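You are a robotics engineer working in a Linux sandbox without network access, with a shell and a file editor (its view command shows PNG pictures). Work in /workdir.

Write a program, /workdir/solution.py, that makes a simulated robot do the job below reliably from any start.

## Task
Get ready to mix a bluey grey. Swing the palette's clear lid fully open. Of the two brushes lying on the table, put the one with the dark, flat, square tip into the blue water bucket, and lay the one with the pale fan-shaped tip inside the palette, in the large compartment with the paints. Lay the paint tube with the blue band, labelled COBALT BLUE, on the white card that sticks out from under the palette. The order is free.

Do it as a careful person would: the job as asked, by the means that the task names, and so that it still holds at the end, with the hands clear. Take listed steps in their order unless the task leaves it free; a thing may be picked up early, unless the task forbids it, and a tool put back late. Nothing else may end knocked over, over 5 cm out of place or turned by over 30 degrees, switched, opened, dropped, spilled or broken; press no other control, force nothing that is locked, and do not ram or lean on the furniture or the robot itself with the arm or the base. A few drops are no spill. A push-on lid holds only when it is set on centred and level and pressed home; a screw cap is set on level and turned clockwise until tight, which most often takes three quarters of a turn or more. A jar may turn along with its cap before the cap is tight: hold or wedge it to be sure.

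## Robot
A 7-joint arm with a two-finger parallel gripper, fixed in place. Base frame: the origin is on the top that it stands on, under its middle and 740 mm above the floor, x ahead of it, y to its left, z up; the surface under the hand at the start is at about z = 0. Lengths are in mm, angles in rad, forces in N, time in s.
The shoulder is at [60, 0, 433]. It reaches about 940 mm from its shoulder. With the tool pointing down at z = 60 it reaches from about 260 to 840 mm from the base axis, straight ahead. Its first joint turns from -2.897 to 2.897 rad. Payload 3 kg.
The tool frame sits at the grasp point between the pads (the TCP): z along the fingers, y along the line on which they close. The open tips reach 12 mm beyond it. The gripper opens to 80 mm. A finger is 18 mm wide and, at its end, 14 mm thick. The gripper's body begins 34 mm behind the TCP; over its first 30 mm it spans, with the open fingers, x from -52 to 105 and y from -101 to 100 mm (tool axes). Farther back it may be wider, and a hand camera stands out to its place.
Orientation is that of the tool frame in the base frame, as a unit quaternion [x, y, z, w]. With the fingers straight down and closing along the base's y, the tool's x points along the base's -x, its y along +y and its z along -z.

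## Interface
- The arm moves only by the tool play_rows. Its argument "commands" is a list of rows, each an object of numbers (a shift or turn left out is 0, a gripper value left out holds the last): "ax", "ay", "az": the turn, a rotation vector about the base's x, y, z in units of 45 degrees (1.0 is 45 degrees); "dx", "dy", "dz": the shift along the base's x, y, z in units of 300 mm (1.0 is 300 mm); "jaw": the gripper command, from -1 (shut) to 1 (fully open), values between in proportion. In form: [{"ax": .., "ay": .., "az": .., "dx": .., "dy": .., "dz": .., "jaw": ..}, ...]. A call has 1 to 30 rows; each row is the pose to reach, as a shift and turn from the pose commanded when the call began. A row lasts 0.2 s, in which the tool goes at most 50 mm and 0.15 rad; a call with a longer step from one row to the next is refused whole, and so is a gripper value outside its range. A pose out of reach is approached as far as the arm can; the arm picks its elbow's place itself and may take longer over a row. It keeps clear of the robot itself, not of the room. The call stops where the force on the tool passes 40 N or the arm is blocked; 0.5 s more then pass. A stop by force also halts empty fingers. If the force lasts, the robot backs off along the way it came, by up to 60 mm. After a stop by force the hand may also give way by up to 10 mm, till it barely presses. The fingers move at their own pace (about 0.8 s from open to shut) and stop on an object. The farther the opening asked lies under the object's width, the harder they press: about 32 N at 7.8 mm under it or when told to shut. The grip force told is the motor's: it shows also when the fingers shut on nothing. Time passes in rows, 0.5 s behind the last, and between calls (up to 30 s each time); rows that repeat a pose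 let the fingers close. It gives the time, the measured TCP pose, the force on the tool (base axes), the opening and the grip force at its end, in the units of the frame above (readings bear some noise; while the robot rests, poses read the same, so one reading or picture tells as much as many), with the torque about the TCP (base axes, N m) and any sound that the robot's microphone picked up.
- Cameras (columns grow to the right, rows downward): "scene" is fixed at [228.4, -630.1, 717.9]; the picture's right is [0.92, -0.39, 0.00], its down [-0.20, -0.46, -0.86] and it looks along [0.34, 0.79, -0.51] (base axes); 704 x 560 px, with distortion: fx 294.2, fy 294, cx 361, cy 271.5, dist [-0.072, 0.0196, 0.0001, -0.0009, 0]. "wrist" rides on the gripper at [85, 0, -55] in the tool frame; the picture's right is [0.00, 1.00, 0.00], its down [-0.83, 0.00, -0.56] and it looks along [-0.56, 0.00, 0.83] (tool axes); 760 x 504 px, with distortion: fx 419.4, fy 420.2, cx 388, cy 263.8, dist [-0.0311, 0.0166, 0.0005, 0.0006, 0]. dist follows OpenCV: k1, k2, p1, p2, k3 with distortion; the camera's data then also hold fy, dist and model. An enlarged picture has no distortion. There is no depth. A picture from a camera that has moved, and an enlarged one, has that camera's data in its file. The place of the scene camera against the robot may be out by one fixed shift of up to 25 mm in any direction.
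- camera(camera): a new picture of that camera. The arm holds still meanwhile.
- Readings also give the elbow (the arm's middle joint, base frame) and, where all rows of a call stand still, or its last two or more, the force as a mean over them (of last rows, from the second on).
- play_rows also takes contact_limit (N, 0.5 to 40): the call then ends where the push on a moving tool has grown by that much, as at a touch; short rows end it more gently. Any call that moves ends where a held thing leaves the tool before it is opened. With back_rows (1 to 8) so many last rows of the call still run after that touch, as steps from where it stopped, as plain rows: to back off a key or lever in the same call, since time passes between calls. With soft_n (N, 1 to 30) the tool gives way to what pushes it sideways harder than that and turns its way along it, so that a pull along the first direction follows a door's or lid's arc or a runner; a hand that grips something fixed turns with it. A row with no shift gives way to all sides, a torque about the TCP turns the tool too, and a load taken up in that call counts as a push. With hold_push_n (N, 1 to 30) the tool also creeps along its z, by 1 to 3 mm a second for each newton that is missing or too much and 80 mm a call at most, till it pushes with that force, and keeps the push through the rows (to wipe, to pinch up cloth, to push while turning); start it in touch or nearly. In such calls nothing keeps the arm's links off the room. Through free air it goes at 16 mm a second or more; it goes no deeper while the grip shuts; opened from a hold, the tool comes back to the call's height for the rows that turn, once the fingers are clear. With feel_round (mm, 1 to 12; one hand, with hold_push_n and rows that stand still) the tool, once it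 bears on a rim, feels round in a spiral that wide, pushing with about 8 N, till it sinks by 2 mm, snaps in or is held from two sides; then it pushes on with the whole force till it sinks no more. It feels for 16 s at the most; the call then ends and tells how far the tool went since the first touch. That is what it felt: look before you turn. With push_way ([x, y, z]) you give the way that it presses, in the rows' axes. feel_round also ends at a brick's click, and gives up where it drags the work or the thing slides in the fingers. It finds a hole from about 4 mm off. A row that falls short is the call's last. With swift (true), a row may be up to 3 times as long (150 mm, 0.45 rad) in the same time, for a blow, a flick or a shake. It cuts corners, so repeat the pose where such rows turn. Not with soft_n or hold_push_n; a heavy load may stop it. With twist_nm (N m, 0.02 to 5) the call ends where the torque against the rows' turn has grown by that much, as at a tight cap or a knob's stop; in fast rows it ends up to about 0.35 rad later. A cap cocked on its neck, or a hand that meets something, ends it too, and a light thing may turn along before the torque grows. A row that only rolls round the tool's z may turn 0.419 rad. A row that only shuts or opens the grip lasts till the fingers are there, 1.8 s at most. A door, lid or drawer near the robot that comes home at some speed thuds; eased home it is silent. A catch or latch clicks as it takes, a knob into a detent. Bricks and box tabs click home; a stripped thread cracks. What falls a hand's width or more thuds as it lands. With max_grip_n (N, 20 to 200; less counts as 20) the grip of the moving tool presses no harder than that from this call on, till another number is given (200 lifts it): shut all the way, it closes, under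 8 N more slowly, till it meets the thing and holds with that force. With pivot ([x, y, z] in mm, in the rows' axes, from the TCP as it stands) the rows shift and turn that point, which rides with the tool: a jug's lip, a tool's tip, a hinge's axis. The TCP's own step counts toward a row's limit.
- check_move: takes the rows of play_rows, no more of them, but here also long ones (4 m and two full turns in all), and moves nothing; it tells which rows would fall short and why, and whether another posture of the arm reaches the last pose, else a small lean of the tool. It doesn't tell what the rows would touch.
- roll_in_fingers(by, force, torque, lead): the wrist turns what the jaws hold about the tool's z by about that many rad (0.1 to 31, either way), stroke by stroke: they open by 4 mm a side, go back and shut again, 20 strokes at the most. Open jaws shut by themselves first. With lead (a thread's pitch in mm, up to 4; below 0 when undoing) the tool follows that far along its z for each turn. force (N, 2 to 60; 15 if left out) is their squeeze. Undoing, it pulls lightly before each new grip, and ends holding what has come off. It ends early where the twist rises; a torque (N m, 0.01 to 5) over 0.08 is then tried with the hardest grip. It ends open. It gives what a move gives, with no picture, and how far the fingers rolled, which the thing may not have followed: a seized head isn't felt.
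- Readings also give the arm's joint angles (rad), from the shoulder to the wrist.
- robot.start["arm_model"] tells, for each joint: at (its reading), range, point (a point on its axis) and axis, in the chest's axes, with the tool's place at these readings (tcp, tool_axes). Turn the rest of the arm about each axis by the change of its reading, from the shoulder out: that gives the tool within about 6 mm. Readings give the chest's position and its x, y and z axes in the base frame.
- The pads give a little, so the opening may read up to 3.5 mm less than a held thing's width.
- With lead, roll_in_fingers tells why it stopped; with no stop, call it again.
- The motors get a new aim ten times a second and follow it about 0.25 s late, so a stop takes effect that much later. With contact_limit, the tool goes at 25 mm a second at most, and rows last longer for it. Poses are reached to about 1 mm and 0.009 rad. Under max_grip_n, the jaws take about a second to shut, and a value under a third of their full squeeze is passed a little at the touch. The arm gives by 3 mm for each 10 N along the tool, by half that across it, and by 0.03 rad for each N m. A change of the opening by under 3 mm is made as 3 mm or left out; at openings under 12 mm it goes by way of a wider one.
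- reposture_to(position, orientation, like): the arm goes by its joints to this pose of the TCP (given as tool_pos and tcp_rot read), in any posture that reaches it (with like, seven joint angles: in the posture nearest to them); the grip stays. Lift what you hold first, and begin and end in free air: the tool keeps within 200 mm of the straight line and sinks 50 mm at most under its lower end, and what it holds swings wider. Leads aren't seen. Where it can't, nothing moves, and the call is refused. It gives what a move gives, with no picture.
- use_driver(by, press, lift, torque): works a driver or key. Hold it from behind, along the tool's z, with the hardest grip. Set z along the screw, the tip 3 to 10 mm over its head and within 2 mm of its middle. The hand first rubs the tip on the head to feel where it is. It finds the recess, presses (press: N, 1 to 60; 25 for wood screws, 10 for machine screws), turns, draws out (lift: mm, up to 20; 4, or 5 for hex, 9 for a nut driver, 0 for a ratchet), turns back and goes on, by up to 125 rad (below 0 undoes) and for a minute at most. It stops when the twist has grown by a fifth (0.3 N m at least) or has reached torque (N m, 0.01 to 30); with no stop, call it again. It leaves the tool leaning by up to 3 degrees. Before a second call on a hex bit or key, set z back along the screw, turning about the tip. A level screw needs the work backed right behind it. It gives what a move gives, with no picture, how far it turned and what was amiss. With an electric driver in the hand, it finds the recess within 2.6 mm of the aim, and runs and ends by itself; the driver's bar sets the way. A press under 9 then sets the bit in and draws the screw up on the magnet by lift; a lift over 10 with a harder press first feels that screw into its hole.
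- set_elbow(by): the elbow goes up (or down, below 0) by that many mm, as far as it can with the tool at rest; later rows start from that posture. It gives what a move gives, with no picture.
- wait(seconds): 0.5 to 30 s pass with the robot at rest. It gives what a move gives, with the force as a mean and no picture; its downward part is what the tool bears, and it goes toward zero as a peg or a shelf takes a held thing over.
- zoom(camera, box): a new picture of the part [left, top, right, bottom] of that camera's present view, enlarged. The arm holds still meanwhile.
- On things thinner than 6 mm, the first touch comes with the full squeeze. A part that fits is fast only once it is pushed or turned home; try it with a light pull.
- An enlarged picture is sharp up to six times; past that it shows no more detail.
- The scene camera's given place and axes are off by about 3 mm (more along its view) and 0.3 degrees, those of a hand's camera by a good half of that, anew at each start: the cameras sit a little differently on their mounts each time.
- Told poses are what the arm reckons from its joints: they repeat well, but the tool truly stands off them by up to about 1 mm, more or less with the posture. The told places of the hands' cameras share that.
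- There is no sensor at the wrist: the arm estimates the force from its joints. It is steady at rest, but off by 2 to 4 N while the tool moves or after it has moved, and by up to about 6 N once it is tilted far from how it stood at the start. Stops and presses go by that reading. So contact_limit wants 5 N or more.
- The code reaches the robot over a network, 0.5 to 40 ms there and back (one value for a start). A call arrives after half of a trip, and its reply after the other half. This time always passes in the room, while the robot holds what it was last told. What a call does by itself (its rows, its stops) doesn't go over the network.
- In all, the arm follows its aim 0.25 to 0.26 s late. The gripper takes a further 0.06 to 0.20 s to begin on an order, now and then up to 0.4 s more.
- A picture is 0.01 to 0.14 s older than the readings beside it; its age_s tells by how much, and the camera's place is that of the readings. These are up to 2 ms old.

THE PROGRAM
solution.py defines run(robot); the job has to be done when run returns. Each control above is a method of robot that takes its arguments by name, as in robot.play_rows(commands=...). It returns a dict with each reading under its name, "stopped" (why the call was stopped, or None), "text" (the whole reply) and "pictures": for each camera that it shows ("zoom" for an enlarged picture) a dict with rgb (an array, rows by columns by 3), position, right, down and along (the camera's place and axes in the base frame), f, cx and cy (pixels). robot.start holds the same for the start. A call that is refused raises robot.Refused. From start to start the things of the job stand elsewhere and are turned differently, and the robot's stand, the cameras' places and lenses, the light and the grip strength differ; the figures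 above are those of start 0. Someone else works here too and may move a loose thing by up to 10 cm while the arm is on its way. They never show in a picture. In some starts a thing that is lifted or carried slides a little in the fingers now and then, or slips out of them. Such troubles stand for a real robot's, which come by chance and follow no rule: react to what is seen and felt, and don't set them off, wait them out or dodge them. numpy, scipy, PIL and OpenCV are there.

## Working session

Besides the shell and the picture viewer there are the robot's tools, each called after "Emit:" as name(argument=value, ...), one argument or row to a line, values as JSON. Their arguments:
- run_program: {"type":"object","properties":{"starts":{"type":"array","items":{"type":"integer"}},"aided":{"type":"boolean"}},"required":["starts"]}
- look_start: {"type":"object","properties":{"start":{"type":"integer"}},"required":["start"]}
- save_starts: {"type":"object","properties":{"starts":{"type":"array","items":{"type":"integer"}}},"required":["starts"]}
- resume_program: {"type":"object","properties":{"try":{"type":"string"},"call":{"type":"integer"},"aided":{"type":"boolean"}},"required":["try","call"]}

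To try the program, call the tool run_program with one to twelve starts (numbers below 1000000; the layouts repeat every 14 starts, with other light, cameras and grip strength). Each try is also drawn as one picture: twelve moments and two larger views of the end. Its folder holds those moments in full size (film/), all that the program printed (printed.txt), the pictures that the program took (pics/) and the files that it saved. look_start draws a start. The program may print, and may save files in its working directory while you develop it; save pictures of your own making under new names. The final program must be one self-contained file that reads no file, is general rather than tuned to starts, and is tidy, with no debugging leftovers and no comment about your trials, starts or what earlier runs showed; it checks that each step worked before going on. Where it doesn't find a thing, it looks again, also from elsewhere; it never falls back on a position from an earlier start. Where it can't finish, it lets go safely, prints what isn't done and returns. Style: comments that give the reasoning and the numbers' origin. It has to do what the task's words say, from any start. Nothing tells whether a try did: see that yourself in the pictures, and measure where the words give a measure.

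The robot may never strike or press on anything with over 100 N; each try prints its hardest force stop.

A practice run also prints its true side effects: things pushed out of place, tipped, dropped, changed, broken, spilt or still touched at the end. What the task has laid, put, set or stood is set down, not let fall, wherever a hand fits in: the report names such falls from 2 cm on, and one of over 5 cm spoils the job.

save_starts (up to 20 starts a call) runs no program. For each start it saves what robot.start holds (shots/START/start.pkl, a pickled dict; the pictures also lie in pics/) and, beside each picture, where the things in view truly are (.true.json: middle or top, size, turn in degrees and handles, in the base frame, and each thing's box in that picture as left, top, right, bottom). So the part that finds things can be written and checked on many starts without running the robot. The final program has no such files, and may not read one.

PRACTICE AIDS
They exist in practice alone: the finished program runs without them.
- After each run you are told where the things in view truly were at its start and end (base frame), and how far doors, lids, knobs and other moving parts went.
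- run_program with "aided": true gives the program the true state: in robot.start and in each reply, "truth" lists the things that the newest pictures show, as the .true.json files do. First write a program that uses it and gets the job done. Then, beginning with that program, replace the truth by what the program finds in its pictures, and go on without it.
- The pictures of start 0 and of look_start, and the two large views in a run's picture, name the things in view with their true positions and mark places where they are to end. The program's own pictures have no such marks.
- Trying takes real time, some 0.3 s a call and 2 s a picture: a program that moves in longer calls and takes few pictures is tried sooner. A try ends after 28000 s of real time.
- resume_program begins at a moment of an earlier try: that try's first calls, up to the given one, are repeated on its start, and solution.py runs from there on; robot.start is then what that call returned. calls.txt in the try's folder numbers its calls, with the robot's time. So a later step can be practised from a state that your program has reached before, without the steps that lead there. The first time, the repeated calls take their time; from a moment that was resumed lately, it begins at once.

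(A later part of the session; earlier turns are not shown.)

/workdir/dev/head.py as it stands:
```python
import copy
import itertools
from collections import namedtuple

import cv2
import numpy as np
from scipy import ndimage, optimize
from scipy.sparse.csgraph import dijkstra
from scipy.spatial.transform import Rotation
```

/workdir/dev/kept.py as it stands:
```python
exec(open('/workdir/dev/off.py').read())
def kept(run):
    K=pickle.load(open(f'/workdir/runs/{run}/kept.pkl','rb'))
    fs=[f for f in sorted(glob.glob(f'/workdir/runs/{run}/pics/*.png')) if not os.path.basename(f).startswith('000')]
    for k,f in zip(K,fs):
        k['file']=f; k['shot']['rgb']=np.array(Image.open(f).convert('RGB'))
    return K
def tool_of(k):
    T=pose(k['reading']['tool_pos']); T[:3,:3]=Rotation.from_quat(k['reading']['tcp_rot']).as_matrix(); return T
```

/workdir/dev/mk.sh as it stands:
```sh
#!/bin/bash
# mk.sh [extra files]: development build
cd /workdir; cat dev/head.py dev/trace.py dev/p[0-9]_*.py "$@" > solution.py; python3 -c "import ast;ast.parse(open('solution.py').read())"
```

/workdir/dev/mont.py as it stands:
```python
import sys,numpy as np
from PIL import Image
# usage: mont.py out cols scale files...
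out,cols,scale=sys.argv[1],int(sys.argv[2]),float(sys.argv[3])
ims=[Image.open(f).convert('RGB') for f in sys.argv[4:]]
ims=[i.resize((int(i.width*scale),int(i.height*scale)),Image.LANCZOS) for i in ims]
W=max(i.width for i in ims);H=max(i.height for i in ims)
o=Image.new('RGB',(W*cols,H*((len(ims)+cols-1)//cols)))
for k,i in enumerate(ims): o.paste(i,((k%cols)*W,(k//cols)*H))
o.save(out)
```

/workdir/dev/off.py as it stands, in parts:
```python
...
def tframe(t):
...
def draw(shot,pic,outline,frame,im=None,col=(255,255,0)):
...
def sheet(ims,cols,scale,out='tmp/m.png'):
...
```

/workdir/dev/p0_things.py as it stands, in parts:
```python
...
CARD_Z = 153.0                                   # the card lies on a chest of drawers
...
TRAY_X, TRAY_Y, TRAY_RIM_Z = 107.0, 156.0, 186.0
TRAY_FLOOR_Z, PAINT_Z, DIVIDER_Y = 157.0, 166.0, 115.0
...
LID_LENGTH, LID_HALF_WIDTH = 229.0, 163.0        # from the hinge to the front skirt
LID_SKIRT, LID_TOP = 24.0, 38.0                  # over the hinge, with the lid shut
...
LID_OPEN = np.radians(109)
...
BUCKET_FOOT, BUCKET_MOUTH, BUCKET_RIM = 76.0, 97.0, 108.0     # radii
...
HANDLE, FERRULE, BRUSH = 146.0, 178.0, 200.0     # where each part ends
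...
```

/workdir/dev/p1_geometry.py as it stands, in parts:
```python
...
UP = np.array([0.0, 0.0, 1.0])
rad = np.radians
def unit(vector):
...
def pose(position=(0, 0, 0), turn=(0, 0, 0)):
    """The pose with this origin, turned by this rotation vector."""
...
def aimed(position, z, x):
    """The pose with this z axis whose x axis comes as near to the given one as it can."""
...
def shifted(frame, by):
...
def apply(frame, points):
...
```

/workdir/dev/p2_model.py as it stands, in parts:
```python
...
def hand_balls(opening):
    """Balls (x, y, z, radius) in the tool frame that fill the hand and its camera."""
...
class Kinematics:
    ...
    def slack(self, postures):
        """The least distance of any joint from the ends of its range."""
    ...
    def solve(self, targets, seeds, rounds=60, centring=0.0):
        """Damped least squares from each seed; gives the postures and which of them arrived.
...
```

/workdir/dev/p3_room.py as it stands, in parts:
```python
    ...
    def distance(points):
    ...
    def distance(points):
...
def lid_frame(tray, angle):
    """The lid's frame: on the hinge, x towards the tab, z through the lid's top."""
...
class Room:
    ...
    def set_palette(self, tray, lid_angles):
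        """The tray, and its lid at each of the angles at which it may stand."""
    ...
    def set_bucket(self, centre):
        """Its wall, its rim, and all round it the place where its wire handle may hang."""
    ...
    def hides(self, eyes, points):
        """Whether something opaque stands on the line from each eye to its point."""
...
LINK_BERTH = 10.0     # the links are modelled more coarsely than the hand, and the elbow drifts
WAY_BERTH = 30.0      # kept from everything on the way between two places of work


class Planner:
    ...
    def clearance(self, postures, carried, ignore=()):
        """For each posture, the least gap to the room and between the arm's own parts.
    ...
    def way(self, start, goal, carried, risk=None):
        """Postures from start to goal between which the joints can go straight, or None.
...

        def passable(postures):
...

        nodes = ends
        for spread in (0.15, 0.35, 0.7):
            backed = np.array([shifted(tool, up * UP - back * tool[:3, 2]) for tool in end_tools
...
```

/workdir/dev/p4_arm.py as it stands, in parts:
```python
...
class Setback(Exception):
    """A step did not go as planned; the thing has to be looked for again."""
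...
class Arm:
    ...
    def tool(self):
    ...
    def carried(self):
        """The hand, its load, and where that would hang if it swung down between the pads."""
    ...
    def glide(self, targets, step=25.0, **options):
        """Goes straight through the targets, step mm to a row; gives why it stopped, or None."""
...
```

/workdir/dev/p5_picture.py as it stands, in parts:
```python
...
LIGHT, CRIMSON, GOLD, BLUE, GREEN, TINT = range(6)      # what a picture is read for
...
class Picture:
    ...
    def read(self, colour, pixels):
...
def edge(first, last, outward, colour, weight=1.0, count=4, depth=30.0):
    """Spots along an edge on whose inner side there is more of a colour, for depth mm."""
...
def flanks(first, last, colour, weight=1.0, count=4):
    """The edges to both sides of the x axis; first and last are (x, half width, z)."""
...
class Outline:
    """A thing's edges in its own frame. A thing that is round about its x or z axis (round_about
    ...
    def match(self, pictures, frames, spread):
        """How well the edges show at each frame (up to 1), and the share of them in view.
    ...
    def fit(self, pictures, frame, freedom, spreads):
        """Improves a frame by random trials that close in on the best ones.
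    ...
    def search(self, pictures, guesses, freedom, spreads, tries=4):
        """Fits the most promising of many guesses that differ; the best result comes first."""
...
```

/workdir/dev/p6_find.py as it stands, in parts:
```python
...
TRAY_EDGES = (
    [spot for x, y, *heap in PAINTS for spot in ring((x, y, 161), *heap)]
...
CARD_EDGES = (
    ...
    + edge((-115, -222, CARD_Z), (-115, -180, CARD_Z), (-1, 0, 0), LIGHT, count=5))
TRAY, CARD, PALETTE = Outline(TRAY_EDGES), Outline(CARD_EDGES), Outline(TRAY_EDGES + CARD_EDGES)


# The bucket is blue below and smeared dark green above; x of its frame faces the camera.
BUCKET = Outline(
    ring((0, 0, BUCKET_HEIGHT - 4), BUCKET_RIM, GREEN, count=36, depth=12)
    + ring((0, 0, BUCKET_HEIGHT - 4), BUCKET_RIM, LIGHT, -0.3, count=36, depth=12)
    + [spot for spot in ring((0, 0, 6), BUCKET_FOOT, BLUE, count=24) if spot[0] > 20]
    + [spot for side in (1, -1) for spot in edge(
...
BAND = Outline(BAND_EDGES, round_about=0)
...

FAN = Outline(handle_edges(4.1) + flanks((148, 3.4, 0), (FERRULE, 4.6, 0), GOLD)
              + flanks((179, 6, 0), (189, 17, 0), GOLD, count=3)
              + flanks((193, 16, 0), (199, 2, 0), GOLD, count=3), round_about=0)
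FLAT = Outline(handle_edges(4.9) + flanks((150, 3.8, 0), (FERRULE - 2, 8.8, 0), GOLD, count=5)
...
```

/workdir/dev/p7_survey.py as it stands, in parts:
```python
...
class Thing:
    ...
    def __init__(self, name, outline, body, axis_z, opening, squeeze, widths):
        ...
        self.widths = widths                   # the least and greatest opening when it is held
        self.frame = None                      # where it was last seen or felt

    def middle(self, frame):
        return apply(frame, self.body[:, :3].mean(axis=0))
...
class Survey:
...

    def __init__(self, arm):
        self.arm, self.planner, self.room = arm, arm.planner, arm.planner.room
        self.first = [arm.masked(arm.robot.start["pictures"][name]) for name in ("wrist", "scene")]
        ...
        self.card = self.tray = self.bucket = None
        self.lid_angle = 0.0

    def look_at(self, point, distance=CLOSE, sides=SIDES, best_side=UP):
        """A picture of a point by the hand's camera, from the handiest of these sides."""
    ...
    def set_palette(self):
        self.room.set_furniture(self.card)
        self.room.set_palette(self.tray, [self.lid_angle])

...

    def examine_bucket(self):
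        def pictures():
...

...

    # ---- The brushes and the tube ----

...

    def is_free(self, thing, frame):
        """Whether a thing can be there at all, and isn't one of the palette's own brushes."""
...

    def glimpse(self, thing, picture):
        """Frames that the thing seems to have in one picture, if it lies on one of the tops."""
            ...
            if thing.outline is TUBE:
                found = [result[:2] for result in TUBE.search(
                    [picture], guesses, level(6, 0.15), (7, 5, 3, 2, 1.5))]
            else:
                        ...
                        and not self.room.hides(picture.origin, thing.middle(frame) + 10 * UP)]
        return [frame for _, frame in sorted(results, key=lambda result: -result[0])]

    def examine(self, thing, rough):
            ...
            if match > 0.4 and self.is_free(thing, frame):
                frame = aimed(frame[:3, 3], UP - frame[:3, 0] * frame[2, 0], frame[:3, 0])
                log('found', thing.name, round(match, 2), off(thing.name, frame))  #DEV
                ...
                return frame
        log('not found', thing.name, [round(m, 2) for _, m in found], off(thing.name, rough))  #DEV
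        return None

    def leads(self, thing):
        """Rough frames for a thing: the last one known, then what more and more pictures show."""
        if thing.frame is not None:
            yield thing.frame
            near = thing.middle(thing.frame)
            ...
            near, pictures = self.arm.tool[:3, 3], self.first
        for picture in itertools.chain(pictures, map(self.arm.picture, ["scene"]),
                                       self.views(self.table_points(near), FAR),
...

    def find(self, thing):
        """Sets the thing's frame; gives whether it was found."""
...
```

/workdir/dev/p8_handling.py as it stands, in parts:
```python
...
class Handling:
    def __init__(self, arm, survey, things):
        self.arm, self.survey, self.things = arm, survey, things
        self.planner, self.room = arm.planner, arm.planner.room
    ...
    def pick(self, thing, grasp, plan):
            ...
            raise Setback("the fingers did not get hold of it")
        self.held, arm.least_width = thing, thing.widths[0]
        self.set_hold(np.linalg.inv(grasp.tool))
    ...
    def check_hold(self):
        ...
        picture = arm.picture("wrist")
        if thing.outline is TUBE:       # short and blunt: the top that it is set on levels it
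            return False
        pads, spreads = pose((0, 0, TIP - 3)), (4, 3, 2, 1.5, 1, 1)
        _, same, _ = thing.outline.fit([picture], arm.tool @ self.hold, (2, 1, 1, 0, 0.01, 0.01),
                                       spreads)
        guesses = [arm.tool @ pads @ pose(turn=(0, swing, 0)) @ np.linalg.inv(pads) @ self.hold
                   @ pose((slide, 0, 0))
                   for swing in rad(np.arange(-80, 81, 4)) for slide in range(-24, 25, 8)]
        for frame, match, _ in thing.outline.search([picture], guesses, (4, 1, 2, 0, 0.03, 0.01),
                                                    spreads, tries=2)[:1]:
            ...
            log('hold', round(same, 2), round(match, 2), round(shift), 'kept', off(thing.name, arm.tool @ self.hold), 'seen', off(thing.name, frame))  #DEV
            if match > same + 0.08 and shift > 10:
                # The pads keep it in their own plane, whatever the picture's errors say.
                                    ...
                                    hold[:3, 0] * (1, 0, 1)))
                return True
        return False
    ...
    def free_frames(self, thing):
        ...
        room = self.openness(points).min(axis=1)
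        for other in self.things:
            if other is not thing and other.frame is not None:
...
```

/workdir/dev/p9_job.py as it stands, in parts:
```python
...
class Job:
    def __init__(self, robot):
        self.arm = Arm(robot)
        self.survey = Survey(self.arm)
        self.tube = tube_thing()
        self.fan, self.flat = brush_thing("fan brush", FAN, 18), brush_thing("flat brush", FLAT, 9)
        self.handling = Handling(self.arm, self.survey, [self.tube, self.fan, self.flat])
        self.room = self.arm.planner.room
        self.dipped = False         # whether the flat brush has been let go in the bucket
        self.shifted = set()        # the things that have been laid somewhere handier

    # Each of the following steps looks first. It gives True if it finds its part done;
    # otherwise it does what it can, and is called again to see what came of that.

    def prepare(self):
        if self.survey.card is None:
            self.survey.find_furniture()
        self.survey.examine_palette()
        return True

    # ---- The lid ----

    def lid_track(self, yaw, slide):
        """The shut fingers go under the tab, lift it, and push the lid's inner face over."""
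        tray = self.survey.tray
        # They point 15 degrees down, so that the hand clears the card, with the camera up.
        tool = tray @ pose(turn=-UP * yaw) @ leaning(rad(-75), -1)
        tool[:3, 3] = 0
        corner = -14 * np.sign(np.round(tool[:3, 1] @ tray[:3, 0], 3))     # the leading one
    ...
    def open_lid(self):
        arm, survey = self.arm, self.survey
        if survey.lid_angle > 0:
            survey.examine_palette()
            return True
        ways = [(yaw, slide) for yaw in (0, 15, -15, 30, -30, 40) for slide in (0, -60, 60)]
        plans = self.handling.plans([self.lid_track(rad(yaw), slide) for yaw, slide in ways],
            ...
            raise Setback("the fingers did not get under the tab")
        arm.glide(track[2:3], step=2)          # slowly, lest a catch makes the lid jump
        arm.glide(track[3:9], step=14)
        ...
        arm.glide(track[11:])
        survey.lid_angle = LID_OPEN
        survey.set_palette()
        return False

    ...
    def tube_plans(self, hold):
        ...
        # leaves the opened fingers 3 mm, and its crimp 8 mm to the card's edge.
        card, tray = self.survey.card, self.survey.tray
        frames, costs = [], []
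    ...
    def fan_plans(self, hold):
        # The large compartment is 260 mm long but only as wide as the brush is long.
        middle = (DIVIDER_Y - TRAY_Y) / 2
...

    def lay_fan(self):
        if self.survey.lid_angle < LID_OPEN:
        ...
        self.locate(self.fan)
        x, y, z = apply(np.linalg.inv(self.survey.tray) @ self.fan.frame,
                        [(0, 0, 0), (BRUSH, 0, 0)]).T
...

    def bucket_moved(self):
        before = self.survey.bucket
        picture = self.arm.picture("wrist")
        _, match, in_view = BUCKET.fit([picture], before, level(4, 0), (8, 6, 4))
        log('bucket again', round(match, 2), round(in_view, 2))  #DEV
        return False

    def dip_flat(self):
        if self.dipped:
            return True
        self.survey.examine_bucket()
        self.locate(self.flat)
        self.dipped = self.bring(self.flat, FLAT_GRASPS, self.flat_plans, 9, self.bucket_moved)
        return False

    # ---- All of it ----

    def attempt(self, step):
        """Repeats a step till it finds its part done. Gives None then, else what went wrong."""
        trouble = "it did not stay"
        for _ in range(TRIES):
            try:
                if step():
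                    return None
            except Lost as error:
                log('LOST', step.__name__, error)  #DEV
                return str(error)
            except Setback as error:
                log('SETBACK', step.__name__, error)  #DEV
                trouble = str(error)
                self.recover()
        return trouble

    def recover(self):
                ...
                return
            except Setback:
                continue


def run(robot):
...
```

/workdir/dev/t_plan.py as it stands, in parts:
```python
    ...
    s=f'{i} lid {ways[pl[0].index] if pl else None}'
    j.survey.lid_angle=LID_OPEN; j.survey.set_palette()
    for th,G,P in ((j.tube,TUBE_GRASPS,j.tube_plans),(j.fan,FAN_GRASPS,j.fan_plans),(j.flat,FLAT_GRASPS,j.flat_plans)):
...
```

View /workdir/tmp/m.png

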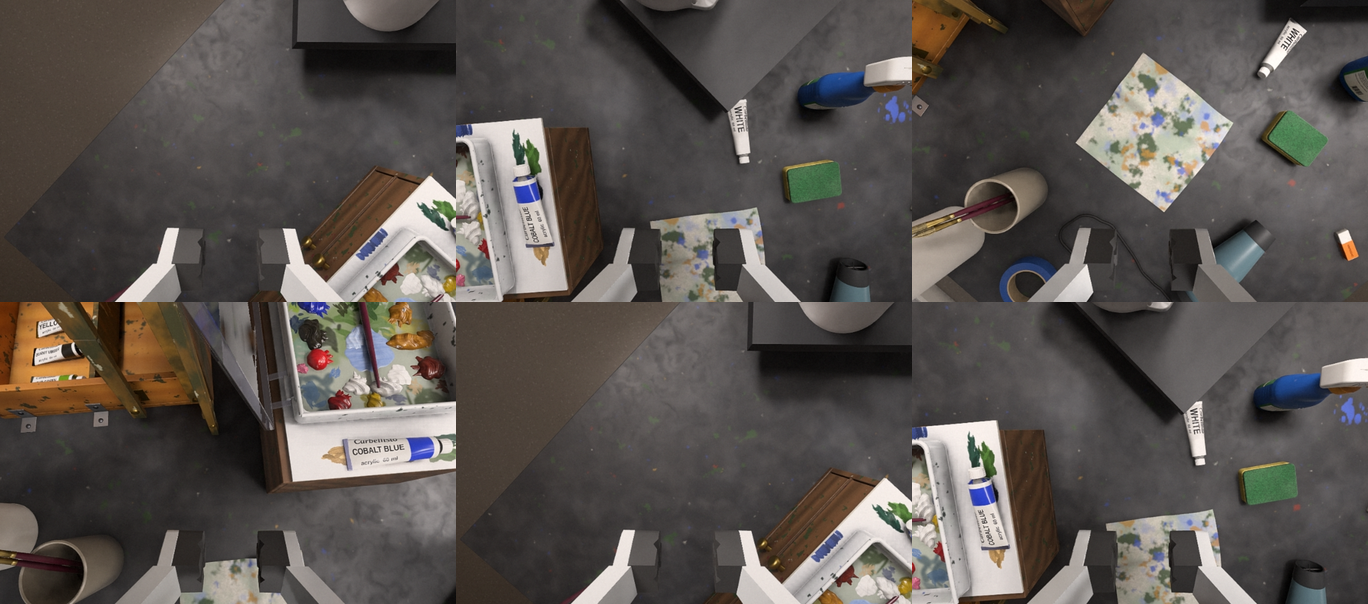

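```bash
cd /workdir; cat > tmp/a.py <<'E'
__name__='x'
exec(open('/workdir/dev/t_plan.py').read()); exec(open('/workdir/dev/kept.py').read().split('\n',1)[1])
K=kept('016_start0')
j=job_for(0); S=j.survey; S.lid_angle=LID_OPEN; S.set_palette(); arm=j.arm
for k in K[21:27]:
    arm.reading=k['reading']; print(k['file'][-14:],arm.posture,arm.tool[:3,3],S.planner.clearance(arm.posture,arm.carried()))
    def travel(goal,risk=None):
        t0=time.time(); w=S.planner.way(arm.posture,goal,arm.carried()); print('  goal',goal,S.planner.clearance(goal,arm.carried()),None if w is None else len(w),round(time.time()-t0,1))
    arm.travel=travel; arm.picture=lambda c:None
    S.look_at(S.bucket[:3,3]+150*UP,FAR)
E
python3 tmp/a.py; sed -n 92,102p runs/016_start0/calls.txt
```

```text
/110_wrist.png [-0.51  0.42  0.28  1.91 -1.79 -0.11 -1.6 ] [734.2 -51.5 351.6] [56.9]
  goal [-0.24  0.32 -0.01  1.49 -0.29  0.93 -2.48] [117.69] 2 0.0
/115_wrist.png [-0.6  -0.33  0.03  2.5  -0.25  1.39 -0.48] [ 321.7 -222.   392.6] [76.46]
  goal [-0.24  0.32 -0.01  1.49 -0.29  0.93 -2.48] [117.69] 2 0.0
/118_wrist.png [ 0.85 -0.45  0.02  2.58  0.04  1.48  0.07] [240.3 228.  393.4] [111.16]
  goal [-0.24  0.32 -0.01  1.49 -0.29  0.93 -2.48] [117.69] 3 0.3
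/121_wrist.png [ 1.02  0.32  0.02  1.7  -0.24  1.54 -0.47] [388.1 455.8 393. ] [112.63]
  goal [-0.24  0.32 -0.01  1.49 -0.29  0.93 -2.48] [117.69] None 6.6
/124_wrist.png [ 0.92  0.17 -0.07  2.15 -0.93  1.13 -0.95] [501.2 325.2 351.6] [74.71]
  goal [-0.24  0.32 -0.01  1.49 -0.29  0.93 -2.48] [117.69] None 5.4
/129_wrist.png [-0.53 -0.34 -0.03  2.5  -0.26  1.4  -0.46] [ 320.9 -221.2  392.9] [75.48]
  goal [-0.24  0.32 -0.01  1.49 -0.29  0.93 -2.48] [117.69] 2 0.0
92 140.4 s reposture_to
93 142.5 s reposture_to
94 142.5 s camera
95 144.9 s reposture_to
96 146.8 s reposture_to
97 146.8 s camera
98 149.6 s reposture_to
99 149.6 s camera
100 166.3 s reposture_to
101 166.3 s camera
102 177.0 s reposture_to
```

```bash
cd /workdir; P=runs/016_start0/pics; Q=runs/016_start1/pics; python3 dev/mont.py tmp/m.png 2 1.0 $P/003_wrist.png $P/021_wrist.png $Q/002_wrist.png $Q/019_wrist.png
```

```text
(no output)
```

View /workdir/tmp/m.png

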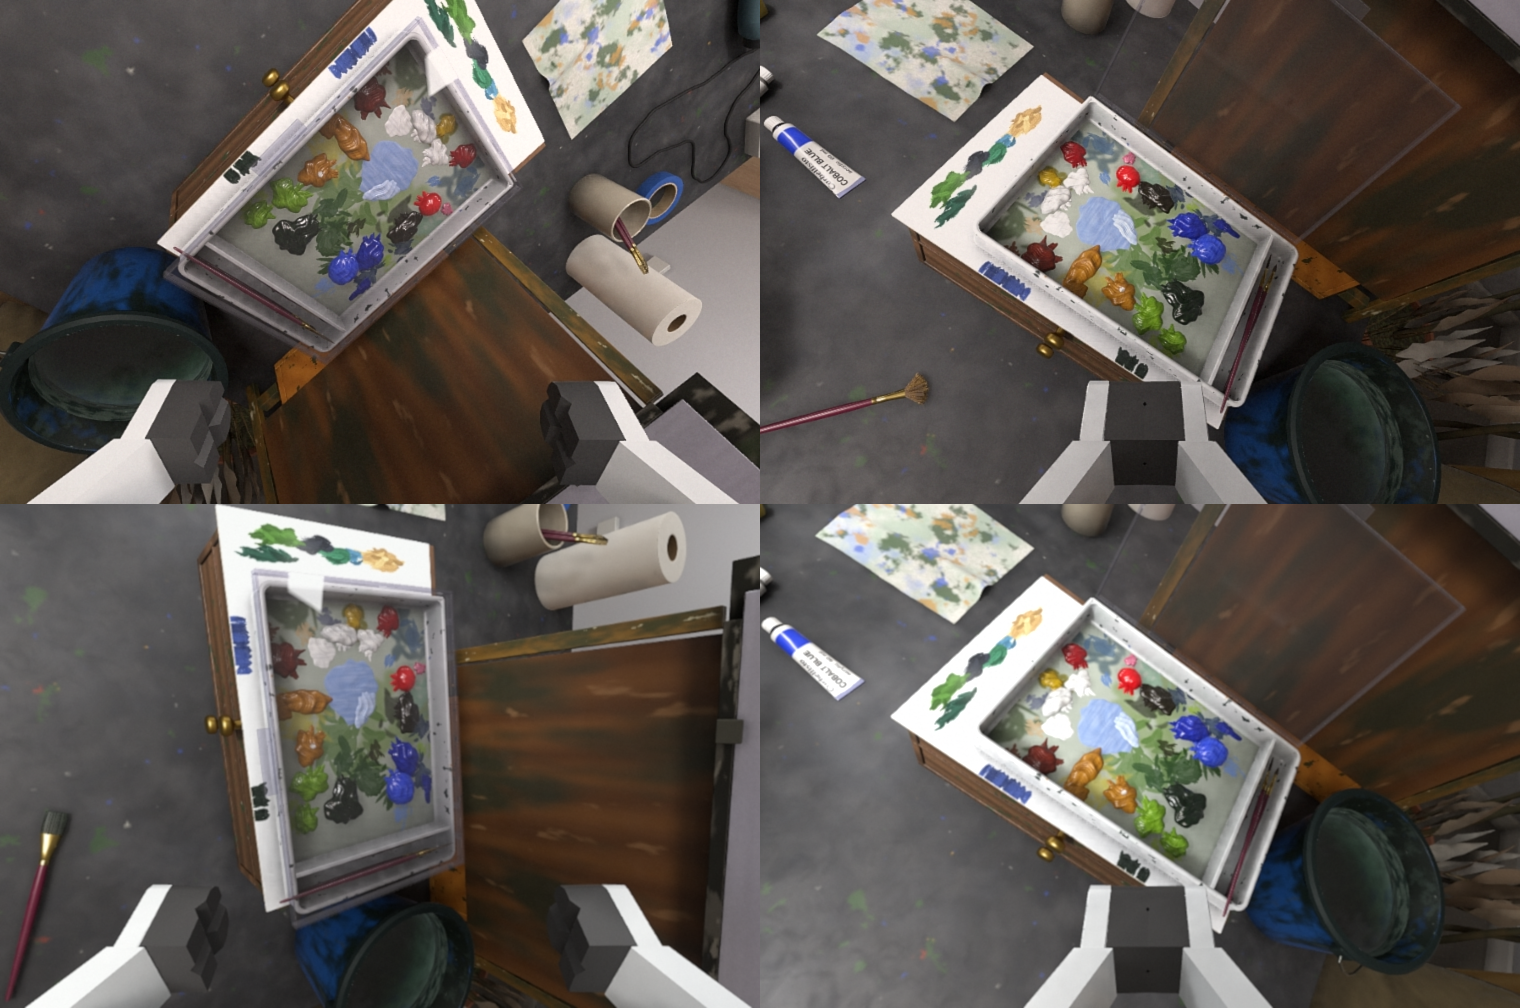

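```bash
cd /workdir; cat > tmp/a.py <<'E'
exec(open('/workdir/dev/kept.py').read())
ims=[]
def LIDO(z,L,W,col):
    return Outline(edge((L,-W,z),(L,W,z),(1,0,0),col,count=30,depth=2)+[s for side in (1,-1) for s in edge((40,side*W,z),(L,side*W,z),(0,side,0),col,count=12,depth=2)])
for r in ['016_start0','016_start1']:
    K=kept(r)
    for k in K[:2]:
        p=Picture(k['shot']); T=tframe(k['truth']['palette']); T=TRAY.fit([p],T,level(6,.02),(7,5,4,3,2,1.5))[0]
        A=np.arange(-2,126,1)
        for z in (24,31,38):
          for col in (TINT,LIGHT):
            O=LIDO(z,229,163,col); m,v=O.match([p],[lid_frame(T,rad(a)) for a in A],2)
            o=np.argsort(-m); far=np.abs(A-A[o[0]])>5
            print(r,k['time'],z,col,'best',A[o[0]],round(m[o[0]],2),round(v[o[0]],2),'next',A[far][np.argmax(m[far])],round(m[far].max(),2))
        ims.append(draw(k['shot'],p,LIDO(38,229,163,TINT),lid_frame(T,rad(109 if k['time']>10 else 0))))
sheet(ims[1::2],1,1.7)
E
python3 tmp/a.py
```

```text
016_start0 4.0 24 5 best 21 0.11 1.0 next 15 0.1
016_start0 4.0 24 0 best 13 0.17 1.0 next 7 0.1
016_start0 4.0 31 5 best 13 0.1 1.0 next 20 0.1
016_start0 4.0 31 0 best 11 0.16 1.0 next -2 0.11
016_start0 4.0 38 5 best 12 0.1 1.0 next 29 0.09
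016_start0 4.0 38 0 best 10 0.2 1.0 next 78 0.07
016_start0 31.1 24 5 best 111 0.43 0.57 next 101 0.2
016_start0 31.1 24 0 best 111 0.2 0.57 next 15 0.15
016_start0 31.1 31 5 best 109 0.29 0.57 next 97 0.2
016_start0 31.1 31 0 best 108 0.18 0.57 next 13 0.17
016_start0 31.1 38 5 best 94 0.2 0.59 next 105 0.19
016_start0 31.1 38 0 best 10 0.18 1.0 next 92 0.14
016_start1 3.0 24 5 best 18 0.16 1.0 next 0 0.08
016_start1 3.0 24 0 best 15 0.18 1.0 next 8 0.1
016_start1 3.0 31 5 best 20 0.14 1.0 next 14 0.13
016_start1 3.0 31 0 best 13 0.17 1.0 next 38 0.1
016_start1 3.0 38 5 best 12 0.16 1.0 next 18 0.14
016_start1 3.0 38 0 best 10 0.19 1.0 next 79 0.07
016_start1 26.6 24 5 best 107 0.45 0.57 next 101 0.27
016_start1 26.6 24 0 best 108 0.28 0.57 next 14 0.13
016_start1 26.6 31 5 best 104 0.44 0.57 next 98 0.29
016_start1 26.6 31 0 best 105 0.25 0.57 next 13 0.18
016_start1 26.6 38 5 best 103 0.34 0.57 next 97 0.32
016_start1 26.6 38 0 best 96 0.17 0.59 next 10 0.15
```

View /workdir/tmp/m.png

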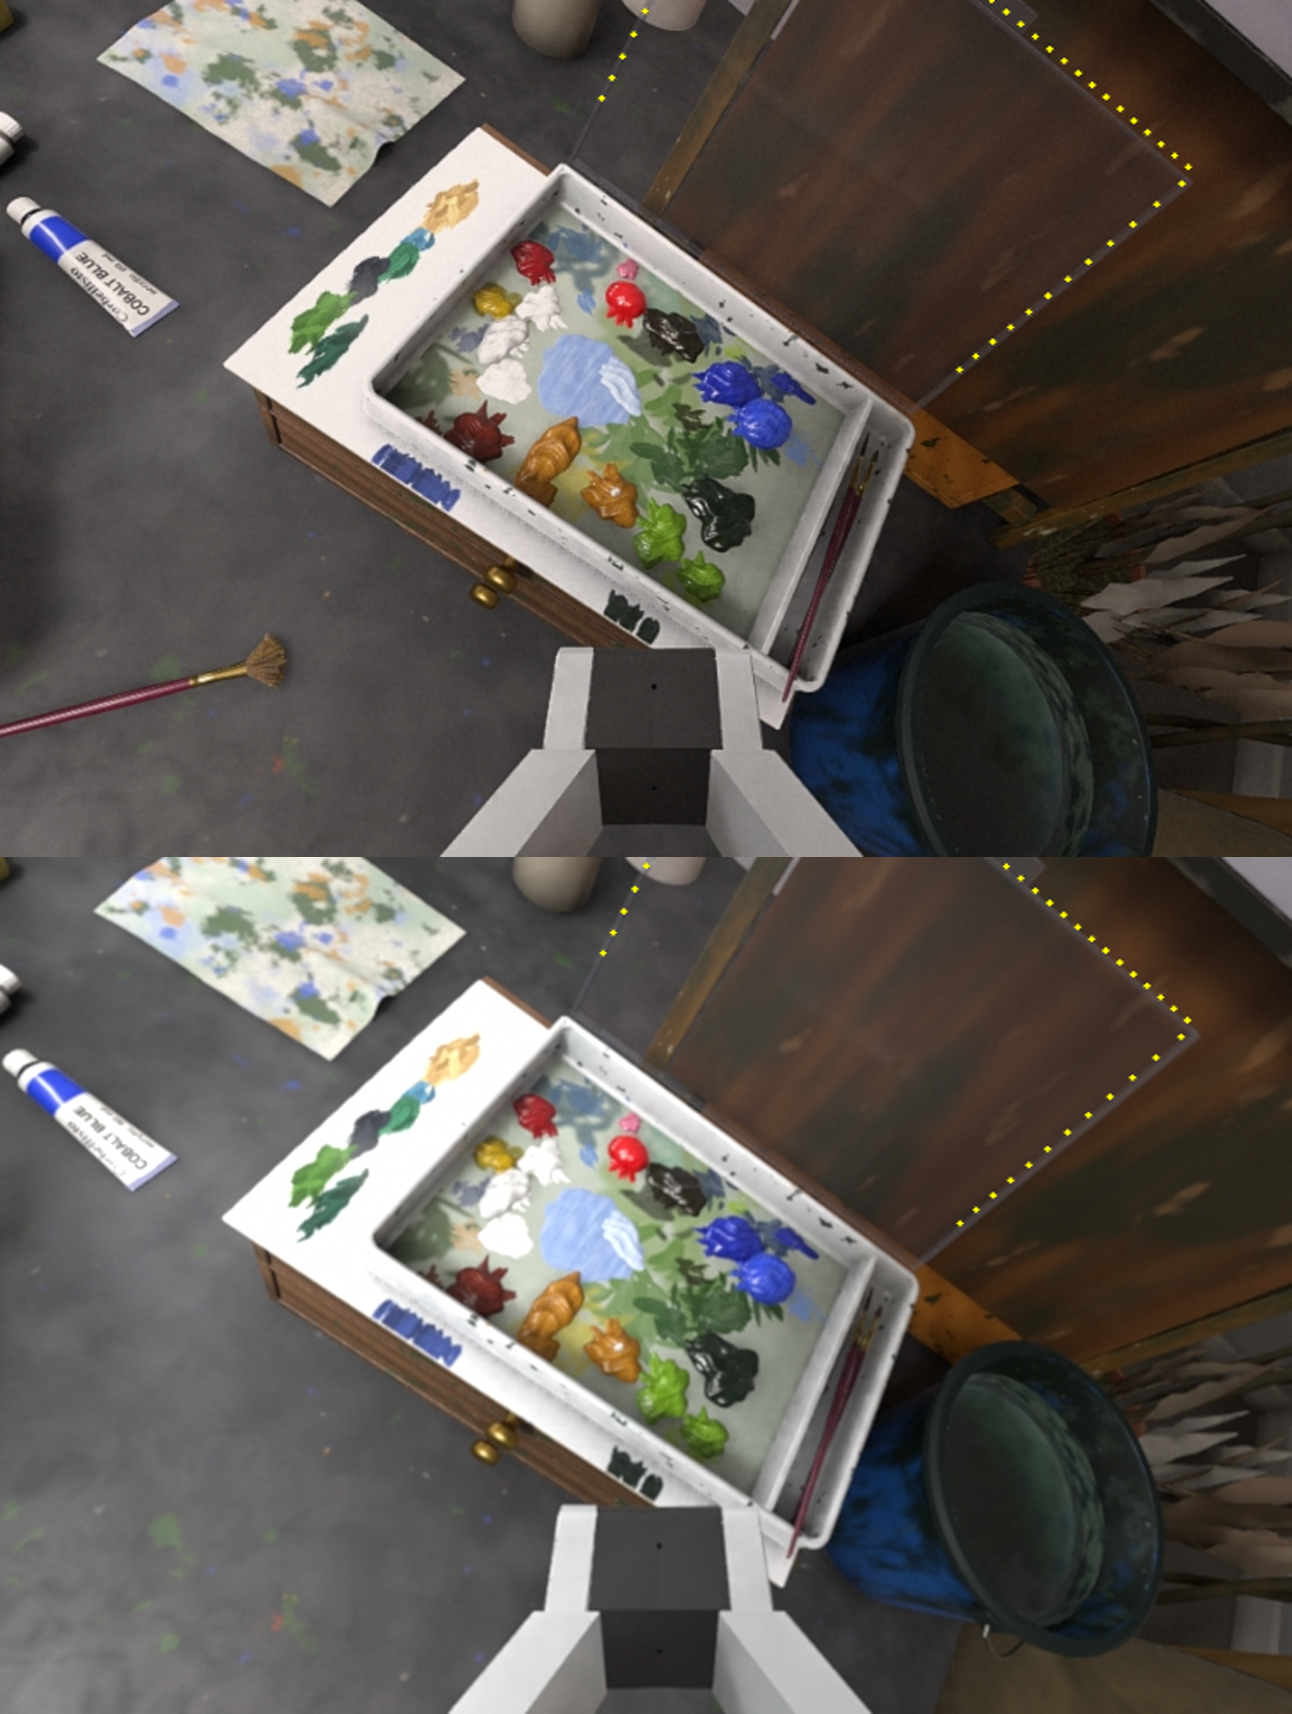

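```bash
cd /workdir/dev; cat > ed.py <<'E'
def sub(f,a,b,n=1):
    p='/workdir/dev/'+f; s=open(p).read(); assert s.count(a)==n,(f,a[:60],s.count(a)); open(p,'w').write(s.replace(a,b))
def cut(f,a,b,new):
    """replace from the start of a up to the start of b"""
    p='/workdir/dev/'+f; s=open(p).read(); i=s.index(a); j=s.index(b,i+1) if b else len(s); open(p,'w').write(s[:i]+new+s[j:])
E
cat > ../tmp/e.py <<'E'
exec(open('/workdir/dev/ed.py').read())
cut('p3_room.py','        nodes = ends\n',None,'''        # Good places to pass: over and behind each end, and folded up near the robot's own axis.
        backed = np.array([shifted(tool, up * UP - back * tool[:3, 2]) for tool in end_tools
                           for up in (0, 60, 130, 220) for back in (0, 80)])
        backed, good = kinematics.solve(backed, np.repeat(ends, 8, axis=0))
        folded = [(turn, lean, 0, bend, 0, 1.4, roll) for turn, *_, roll in np.linspace(*ends, 4)
                  for lean, bend in ((-0.5, 2.0), (-0.3, 2.5))]
        fresh = passes = np.vstack([backed[good], folded])
        nodes, clear, blocked = ends, set(), set()
        # Later rounds scatter their postures more widely, and prefer short stretches.
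        for spread, power in ((0.15, 1), (0.3, 1.6), (0.6, 2.5)):
            pairs = self.random.choice(np.vstack([ends, passes]), (160, 2))
            mixed = pairs[:, 0] + self.random.random((160, 1)) * (pairs[:, 1] - pairs[:, 0])
            fresh = np.vstack([fresh, mixed + self.random.normal(0, spread, mixed.shape)])
            fresh = fresh[kinematics.slack(fresh) > 0.08]
            nodes, fresh = np.vstack([nodes, fresh[passable(fresh)]]), fresh[:0]
            lengths = np.linalg.norm((nodes[:, None] - nodes) * JOINT_SWEEP, axis=2) ** power
            if risk is not None:
                first, second = np.triu_indices(len(nodes))
                rated = np.zeros_like(lengths)
                for part in (1 / 6, 1 / 2, 5 / 6):
                    between = nodes[first] + part * (nodes[second] - nodes[first])
                    rated[first, second] += risk(kinematics.tool(between)) / 3
                lengths *= 1 + np.maximum(rated, rated.T)
            lengths += 0.25                      # each halt costs a little
            for a, b in blocked:
                lengths[a, b] = lengths[b, a] = np.inf
            for _ in range(int(60 * power**2)):
                _, previous = dijkstra(lengths, indices=1, return_predecessors=True)
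                if previous[0] < 0:
                    break
                chain = [0]
                while chain[-1] != 1:
                    chain.append(previous[chain[-1]])
                for a, b in set(zip(chain, chain[1:])) - clear:
                    steps = int(np.abs(nodes[a] - nodes[b]).max() / 0.025) + 2
                    if not passable(np.linspace(nodes[a], nodes[b], steps)).all():
                        blocked.add((a, b))
                        lengths[a, b] = lengths[b, a] = np.inf
                        break
                    clear.add((a, b))
                else:
                    return nodes[chain]
        return None

''')
sub('p3_room.py','''on the way between two places of work
''','''on the way between two places of work
JOINT_SWEEP = (1.5, 1.5, 1, 1, 0.7, 0.7, 0.4)      # roughly how much of the arm each joint moves
''')
sub('p6_find.py','''FAN = Outline(handle_edges(4.1) + flanks((148, 3.4, 0), (FERRULE, 4.6, 0), GOLD)
              + flanks((179, 6, 0), (189, 17, 0), GOLD, count=3)
              + flanks((193, 16, 0), (199, 2, 0), GOLD, count=3), round_about=0)''','''FAN = Outline(handle_edges(4.1) + flanks((148, 3.7, 0), (FERRULE, 4.7, 0), GOLD)
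              + flanks((179, 5.5, 0), (190, 18, 0), GOLD, count=3)
              + flanks((193, 17, 0), (199, 3, 0), GOLD, count=3), round_about=0)''')
sub('p6_find.py','''Outline(TRAY_EDGES + CARD_EDGES)

''','''Outline(TRAY_EDGES + CARD_EDGES)
# The clear lid shows by its skirt, a faint bluish line before the brown easel.
LID = Outline(edge((LID_LENGTH, -LID_HALF_WIDTH, LID_SKIRT), (LID_LENGTH, LID_HALF_WIDTH, LID_SKIRT),
                   (1, 0, 0), TINT, count=30, depth=2)
              + [spot for side in (1, -1) for spot in edge(
                  (40, side * LID_HALF_WIDTH, LID_SKIRT), (LID_LENGTH, side * LID_HALF_WIDTH, LID_SKIRT),
                  (0, side, 0), TINT, count=12, depth=2)])
''')
cut('p7_survey.py','    def examine_bucket(self):','    # ---- The brushes and the tube','''    def examine_lid(self):
        """Sets the lid's angle. Only a lid that stands up shows; one that doesn't is shut."""
        front, along = self.tray[:3, 0], self.tray[:3, 1]
        angles, self.lid_angle = rad(np.arange(60, 120)), 0.0
        for best_side in (front + UP, front + along + UP, front - along + UP):
            picture = self.look_at(apply(self.tray, (-70, 0, 270)), FAR, best_side=unit(best_side))
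            self.refit_palette(picture)
            matches, in_view = LID.match([picture], [lid_frame(self.tray, a) for a in angles], 2)
            best = np.argmax(matches)
            log('lid seen', round(np.degrees(angles[best])), round(matches[best], 2), round(in_view[best], 2))  #DEV
            if matches[best] > 0.25:        # a shut lid leaves up to 0.16 to chance
                self.lid_angle = LID_OPEN if angles[best] > LID_OPEN - rad(8) else angles[best]
                if self.lid_angle == LID_OPEN:
                    break
        self.lid_angles = [self.lid_angle] + [LID_OPEN]
        self.set_palette()

    def examine_bucket(self):
        def pictures():
            if self.bucket is not None:
                yield from self.views([self.bucket[:3, 3] + 150 * UP], FAR)
            frame, match, _ = find_bucket(self.arm.picture("scene"))
            if match > BUCKET_MATCH:
                self.set_bucket(frame)
                yield from self.views([self.bucket[:3, 3] + 150 * UP], FAR)
            yield from self.views(self.table_points(self.arm.tool[:3, 3]), FAR)

        for picture in pictures():
            frame, match, in_view = find_bucket(picture)
            log('bucket', round(match, 2), round(in_view, 2), off('bucket', frame))  #DEV
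            if match > BUCKET_MATCH and in_view > 0.8:
                return self.set_bucket(frame)
        raise Setback("the bucket was not found")

''')
sub('p7_survey.py','''        self.lid_angle = 0.0

''','''        self.lid_angle = 0.0        # as last seen
        self.lid_angles = [0.0]     # all at which the arm has to reckon with it
        self.last_close = None      # a close picture of the thing that was found last

''')
sub('p7_survey.py','self.room.set_palette(self.tray, [self.lid_angle])','self.room.set_palette(self.tray, self.lid_angles)')
sub('p7_survey.py','''            except Setback:
                continue

    # ---- The palette''','''            except Setback as error:
                log('   no view', np.round(point), error)  #DEV
                continue

    # ---- The palette''')
sub('p7_survey.py','def __init__(self, arm):\n        self.arm, self.planner, self.room = arm, arm.planner, arm.planner.room','def __init__(self, arm, things):\n        self.arm, self.planner, self.room = arm, arm.planner, arm.planner.room\n        self.things = things')
cut('p7_survey.py','    def is_free(self','    def glimpse','''    def in_tray(self, points):
        """Whether all the points are within the walls of the large compartment."""
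        x, y, z = apply(np.linalg.inv(self.tray), points).T
        return np.all((np.abs(x) < TRAY_X) & (y > -TRAY_Y) & (y < DIVIDER_Y)
                      & (z > CARD_Z - 8) & (z < TRAY_RIM_Z + 4))

    def may_be(self, thing, outline, frame):
        """Whether what was seen with this outline at this frame can be the thing."""
        middle = thing.middle(frame)
        x, y, z = apply(np.linalg.inv(self.tray), middle)
        if abs(x) < TRAY_X and DIVIDER_Y < y < TRAY_Y and z > CARD_Z:
            return False                    # two more brushes lie in the narrow compartment
        for other in self.things:
            # Bristles take on the colour of any paint they touch, so a brush in the palette is
            # known by the place where it was laid.
            if (other.outline is not TUBE and outline is not TUBE and other.frame is not None
                    and self.in_tray(other.middle(other.frame))
                    and np.linalg.norm(other.middle(other.frame) - middle) < 50):
                return other is thing
        return (outline is thing.outline
                and self.room.distance(middle, self.room.solids.keys() - {"lid"}) > -8)

''')
cut('p7_survey.py','            if thing.outline is TUBE:\n                found = [result[:2]','        return [frame for _, frame in sorted','''            if thing.outline is TUBE:
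                found = [(TUBE, *result[:2]) for result in TUBE.search(
                    [picture], guesses, level(6, 0.15), (7, 5, 3, 2, 1.5))]
            else:
                found = fit_brushes([picture], guesses, (6, 3, 0, 0, 0, 0.05))
            results += [(match, frame) for outline, frame, match in found
                        if match > 0.35 and self.may_be(thing, outline, frame)
                        and not self.room.hides(picture.origin, thing.middle(frame) + 10 * UP)]
''')
cut('p7_survey.py','            found = [result[:2] for result in TUBE.search(\n                pictures','                frame = aimed(frame[:3, 3], UP','''            found = [(TUBE, *result[:2]) for result in TUBE.search(
                pictures, guesses, (5, 5, 6, 0, 0.1, 0.12), (7, 5, 4, 3, 2, 1.5, 1.5))
                if BAND.match(pictures, result[0], 2)[0] > 0.6]
        else:
            guesses = [rough, *brush_guesses(first, 0), *brush_guesses_between(*pictures)]
            found = fit_brushes(pictures, guesses, (6, 3, 5, 0, 0.05, 0.04))
        for outline, frame, match in found:
            # Among the paints, a brush stands out less than on the grey table.
            enough = 0.3 if self.in_tray(thing.middle(frame)) else 0.4
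            if match > enough and self.may_be(thing, outline, frame):
''')
sub('p7_survey.py',"[round(m, 2) for _, m in found]","[(o is thing.outline, thing.middle(f).round(), float(round(m, 2))) for o, f, m in found]")
sub('p8_handling.py','''    def __init__(self, arm, survey, things):
        self.arm, self.survey, self.things = arm, survey, things''','''    def __init__(self, arm, survey):
        self.arm, self.survey = arm, survey''')
sub('p8_handling.py','for other in self.things:','for other in self.survey.things:')
sub('p8_handling.py','if match > same + 0.08 and shift > 10:','if match > max(0.3, same + 0.15) and shift > 10:')
cut('p9_job.py','        self.survey = Survey(self.arm)','    # Each of the following','''        self.tube = tube_thing()
        self.fan, self.flat = brush_thing("fan brush", FAN, 18), brush_thing("flat brush", FLAT, 9)
        self.survey = Survey(self.arm, [self.tube, self.fan, self.flat])
        self.handling = Handling(self.arm, self.survey)
        self.room = self.arm.planner.room
        self.shifted = set()        # the things that have been laid somewhere handier
        self.bucket_in_scene = NOTHING

''')
cut('p9_job.py','    def prepare(self):','    # ---- The lid','''    def prepare(self):
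        survey = self.survey
        if survey.card is None:
            survey.find_furniture()
        survey.examine_palette()
        if survey.bucket is None:
            survey.examine_bucket()
        for thing in survey.things:
            thing.frame = next((frame for picture in survey.first
                                for frame in survey.glimpse(thing, picture)), None)
            log('rough', thing.name, off(thing.name, thing.frame))  #DEV
        return True

''')
cut('p9_job.py','        if survey.lid_angle > 0:','        ways = [(yaw','''        if LID_OPEN in survey.lid_angles:
            survey.examine_lid()
            if survey.lid_angle == LID_OPEN:
                return True
''')
sub('p9_job.py','''        arm.glide(track[2:3], step=2) ''','''        survey.lid_angles = [0.0, LID_OPEN]
        survey.set_palette()
        arm.glide(track[2:3], step=2) ''')
sub('p9_job.py','''        survey.lid_angle = LID_OPEN
        survey.set_palette()
        return False''','''        return False''')
sub('p9_job.py','card, tray = self.survey.card, self.survey.tray','card = self.survey.card')
cut('p9_job.py','        # The large compartment is 260','    def lay_fan','''        # The large compartment is 260 mm long but only as wide as the brush is long. The ways to
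        # lie: where the tip is, where it points and a cost. The first keep it out of the paint.
        ways = [(-8, 92, 90, 0), (-8, 92, 105, 0.5), (-62, -116, -120, 0.8),
                (10, 80, 90, 1.5), (10, -120, -90, 1.5), (40, 80, 90, 2), (40, -120, -90, 2),
                (52, 70, 65, 2), (52, -110, -65, 2)]
        frames = [self.survey.tray @ pose((x, y, PAINT_Z + 1), UP * rad(turn)) @ pose((-BRUSH, 0, 0))
                  for x, y, turn, _ in ways]
        return self.handling.lay_plans(self.fan, hold, frames, [way[3] for way in ways])

''')
cut('p9_job.py','        x, y, z = apply(np.linalg.inv(self.survey.tray) @ self.fan.frame','            return True','''        if self.survey.in_tray(self.fan.balls(self.fan.frame)[:, :3]):
''')
cut('p9_job.py','    def bucket_moved','    # ---- All of it','''    def bucket_moved(self):
        """The hand's camera can't see the bucket from over it, but the scene camera can. Its place
        is not known well enough to aim by, but two of its pictures show any change."""
        before, self.bucket_in_scene = self.bucket_in_scene, find_bucket(self.arm.picture("scene"))
        (old, old_match, _), (new, new_match, _) = before, self.bucket_in_scene
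        log('bucket again', round(old_match, 2), round(new_match, 2), old is not None and new is not None and (new - old)[:2, 3].round())  #DEV
        if min(old_match, new_match) < BUCKET_MATCH or np.linalg.norm(new - old) < 20:
            return False
        self.survey.examine_bucket()
        return True

    def over_bucket(self, frame):
        return frame is not None and np.linalg.norm(
            (self.flat.middle(frame) - self.survey.bucket[:3, 3])[:2]) < BUCKET_RIM

    def dip_flat(self):
        survey, flat = self.survey, self.flat
        if self.over_bucket(flat.frame):
            # It left the fingers there. The water is too murky to show it, so it is looked
            # for round about: if it lies nowhere else, it has gone in.
            if not survey.find_beside(flat, survey.bucket[:3, 3]):
                return True
        survey.examine_bucket()
        self.locate(flat)
        self.bucket_in_scene = find_bucket(self.arm.picture("scene"))
        self.bring(flat, FLAT_GRASPS, self.flat_plans, 9, self.bucket_moved)
        return False

''')
cut('p7_survey.py','    def find(self, thing):',None,'''    def find(self, thing, leads=None):
        """Sets the thing's frame; gives whether it was found."""
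        tried = []
        for rough in self.leads(thing) if leads is None else leads:
            if all(np.linalg.norm(thing.middle(rough) - other) > 25 for other in tried):
                tried.append(thing.middle(rough))
                try:
                    frame = self.examine(thing, rough)
                except Setback:
                    continue
                if frame is not None:
                    thing.frame = frame
                    return True
        return False

    def find_beside(self, thing, place):
        """Like find, but looks only round this place on the table."""
        pictures = itertools.chain(self.views([place + 60 * UP], FAR + 100),
                                   map(self.arm.picture, ["scene"]))
        return self.find(thing, (frame for picture in pictures
                                 for frame in self.glimpse(thing, picture)[:2]))
''')
cut('p7_survey.py','        if thing.frame is not None:\n            yield thing.frame','        for picture in itertools.chain(pictures, map','''        near, pictures = self.arm.tool[:3, 3], []
        if thing.frame is not None:
            yield thing.frame
            near = thing.middle(thing.frame)
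            pictures = self.views([near], FAR)
''')
E
python3 ../tmp/e.py && ./mk.sh && cd .. && python3 - <<'E'
import re
s=open('/workdir/dev/t_plan.py').read().replace('j.survey.lid_angle=LID_OPEN;','j.survey.lid_angle=LID_OPEN; j.survey.lid_angles=[LID_OPEN];')
open('/workdir/dev/t_plan.py','w').write(s)
E
sed -i 's/S.lid_angle=LID_OPEN;/S.lid_angles=[LID_OPEN];/' tmp/a.py; cat > tmp/b.py <<'E'
__name__='x'
exec(open('/workdir/dev/t_plan.py').read()); exec(open('/workdir/dev/kept.py').read().split('\n',1)[1])
K=kept('016_start0')
j=job_for(0); S=j.survey; S.lid_angles=[LID_OPEN]; S.set_palette(); arm=j.arm
Q=[np.array(k['reading']['joint angles']) for k in K[:30] if not k['held']]
Q=[q for q in Q if S.planner.clearance(q,hand_balls(20))[0]>30]+[np.array([-0.24,0.32,-0.01,1.49,-0.29,0.93,-2.48])]
res=[]
for a in Q[::2]+Q[-1:]:
  for b in Q[1::2]+Q[-1:]:
    t0=time.time(); w=S.planner.way(a,b,hand_balls(20)); res.append((0 if w is None else len(w),time.time()-t0))
res=np.array(res); print(np.bincount(res[:,0].astype(int)),res[:,1].mean(),res[:,1].max())
E
python3 tmp/b.py
```

```text
[ 0  0 99 36  6  3  8  3  1] 0.2126306570493258 1.86362886428833
```

```bash
cd /workdir/dev; cat > ../tmp/e.py <<'E'
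exec(open('/workdir/dev/ed.py').read())
sub('p7_survey.py','''# where it was last seen or felt
''','''# where it was last seen or felt
        self.handled = False                   # whether the hand has had it
''')
sub('p7_survey.py','outline is not TUBE and other.frame is not None','outline is not TUBE and other.handled')
sub('p8_handling.py','self.held, arm.least_width = thing, thing.widths[0]','self.held, arm.least_width, thing.handled = thing, thing.widths[0], True')
sub('p9_job.py','''    def over_bucket(self, frame):
        return frame is not None and np.linalg.norm(
            (self.flat.middle(frame) - self.survey.bucket[:3, 3])[:2]) < BUCKET_RIM

''','')
sub('p9_job.py','''        if self.over_bucket(flat.frame):''','''        if flat.handled and np.linalg.norm(
                (flat.middle(flat.frame) - survey.bucket[:3, 3])[:2]) < BUCKET_RIM:''')
E
python3 ../tmp/e.py && ./mk.sh
```

```text
(no output)
```

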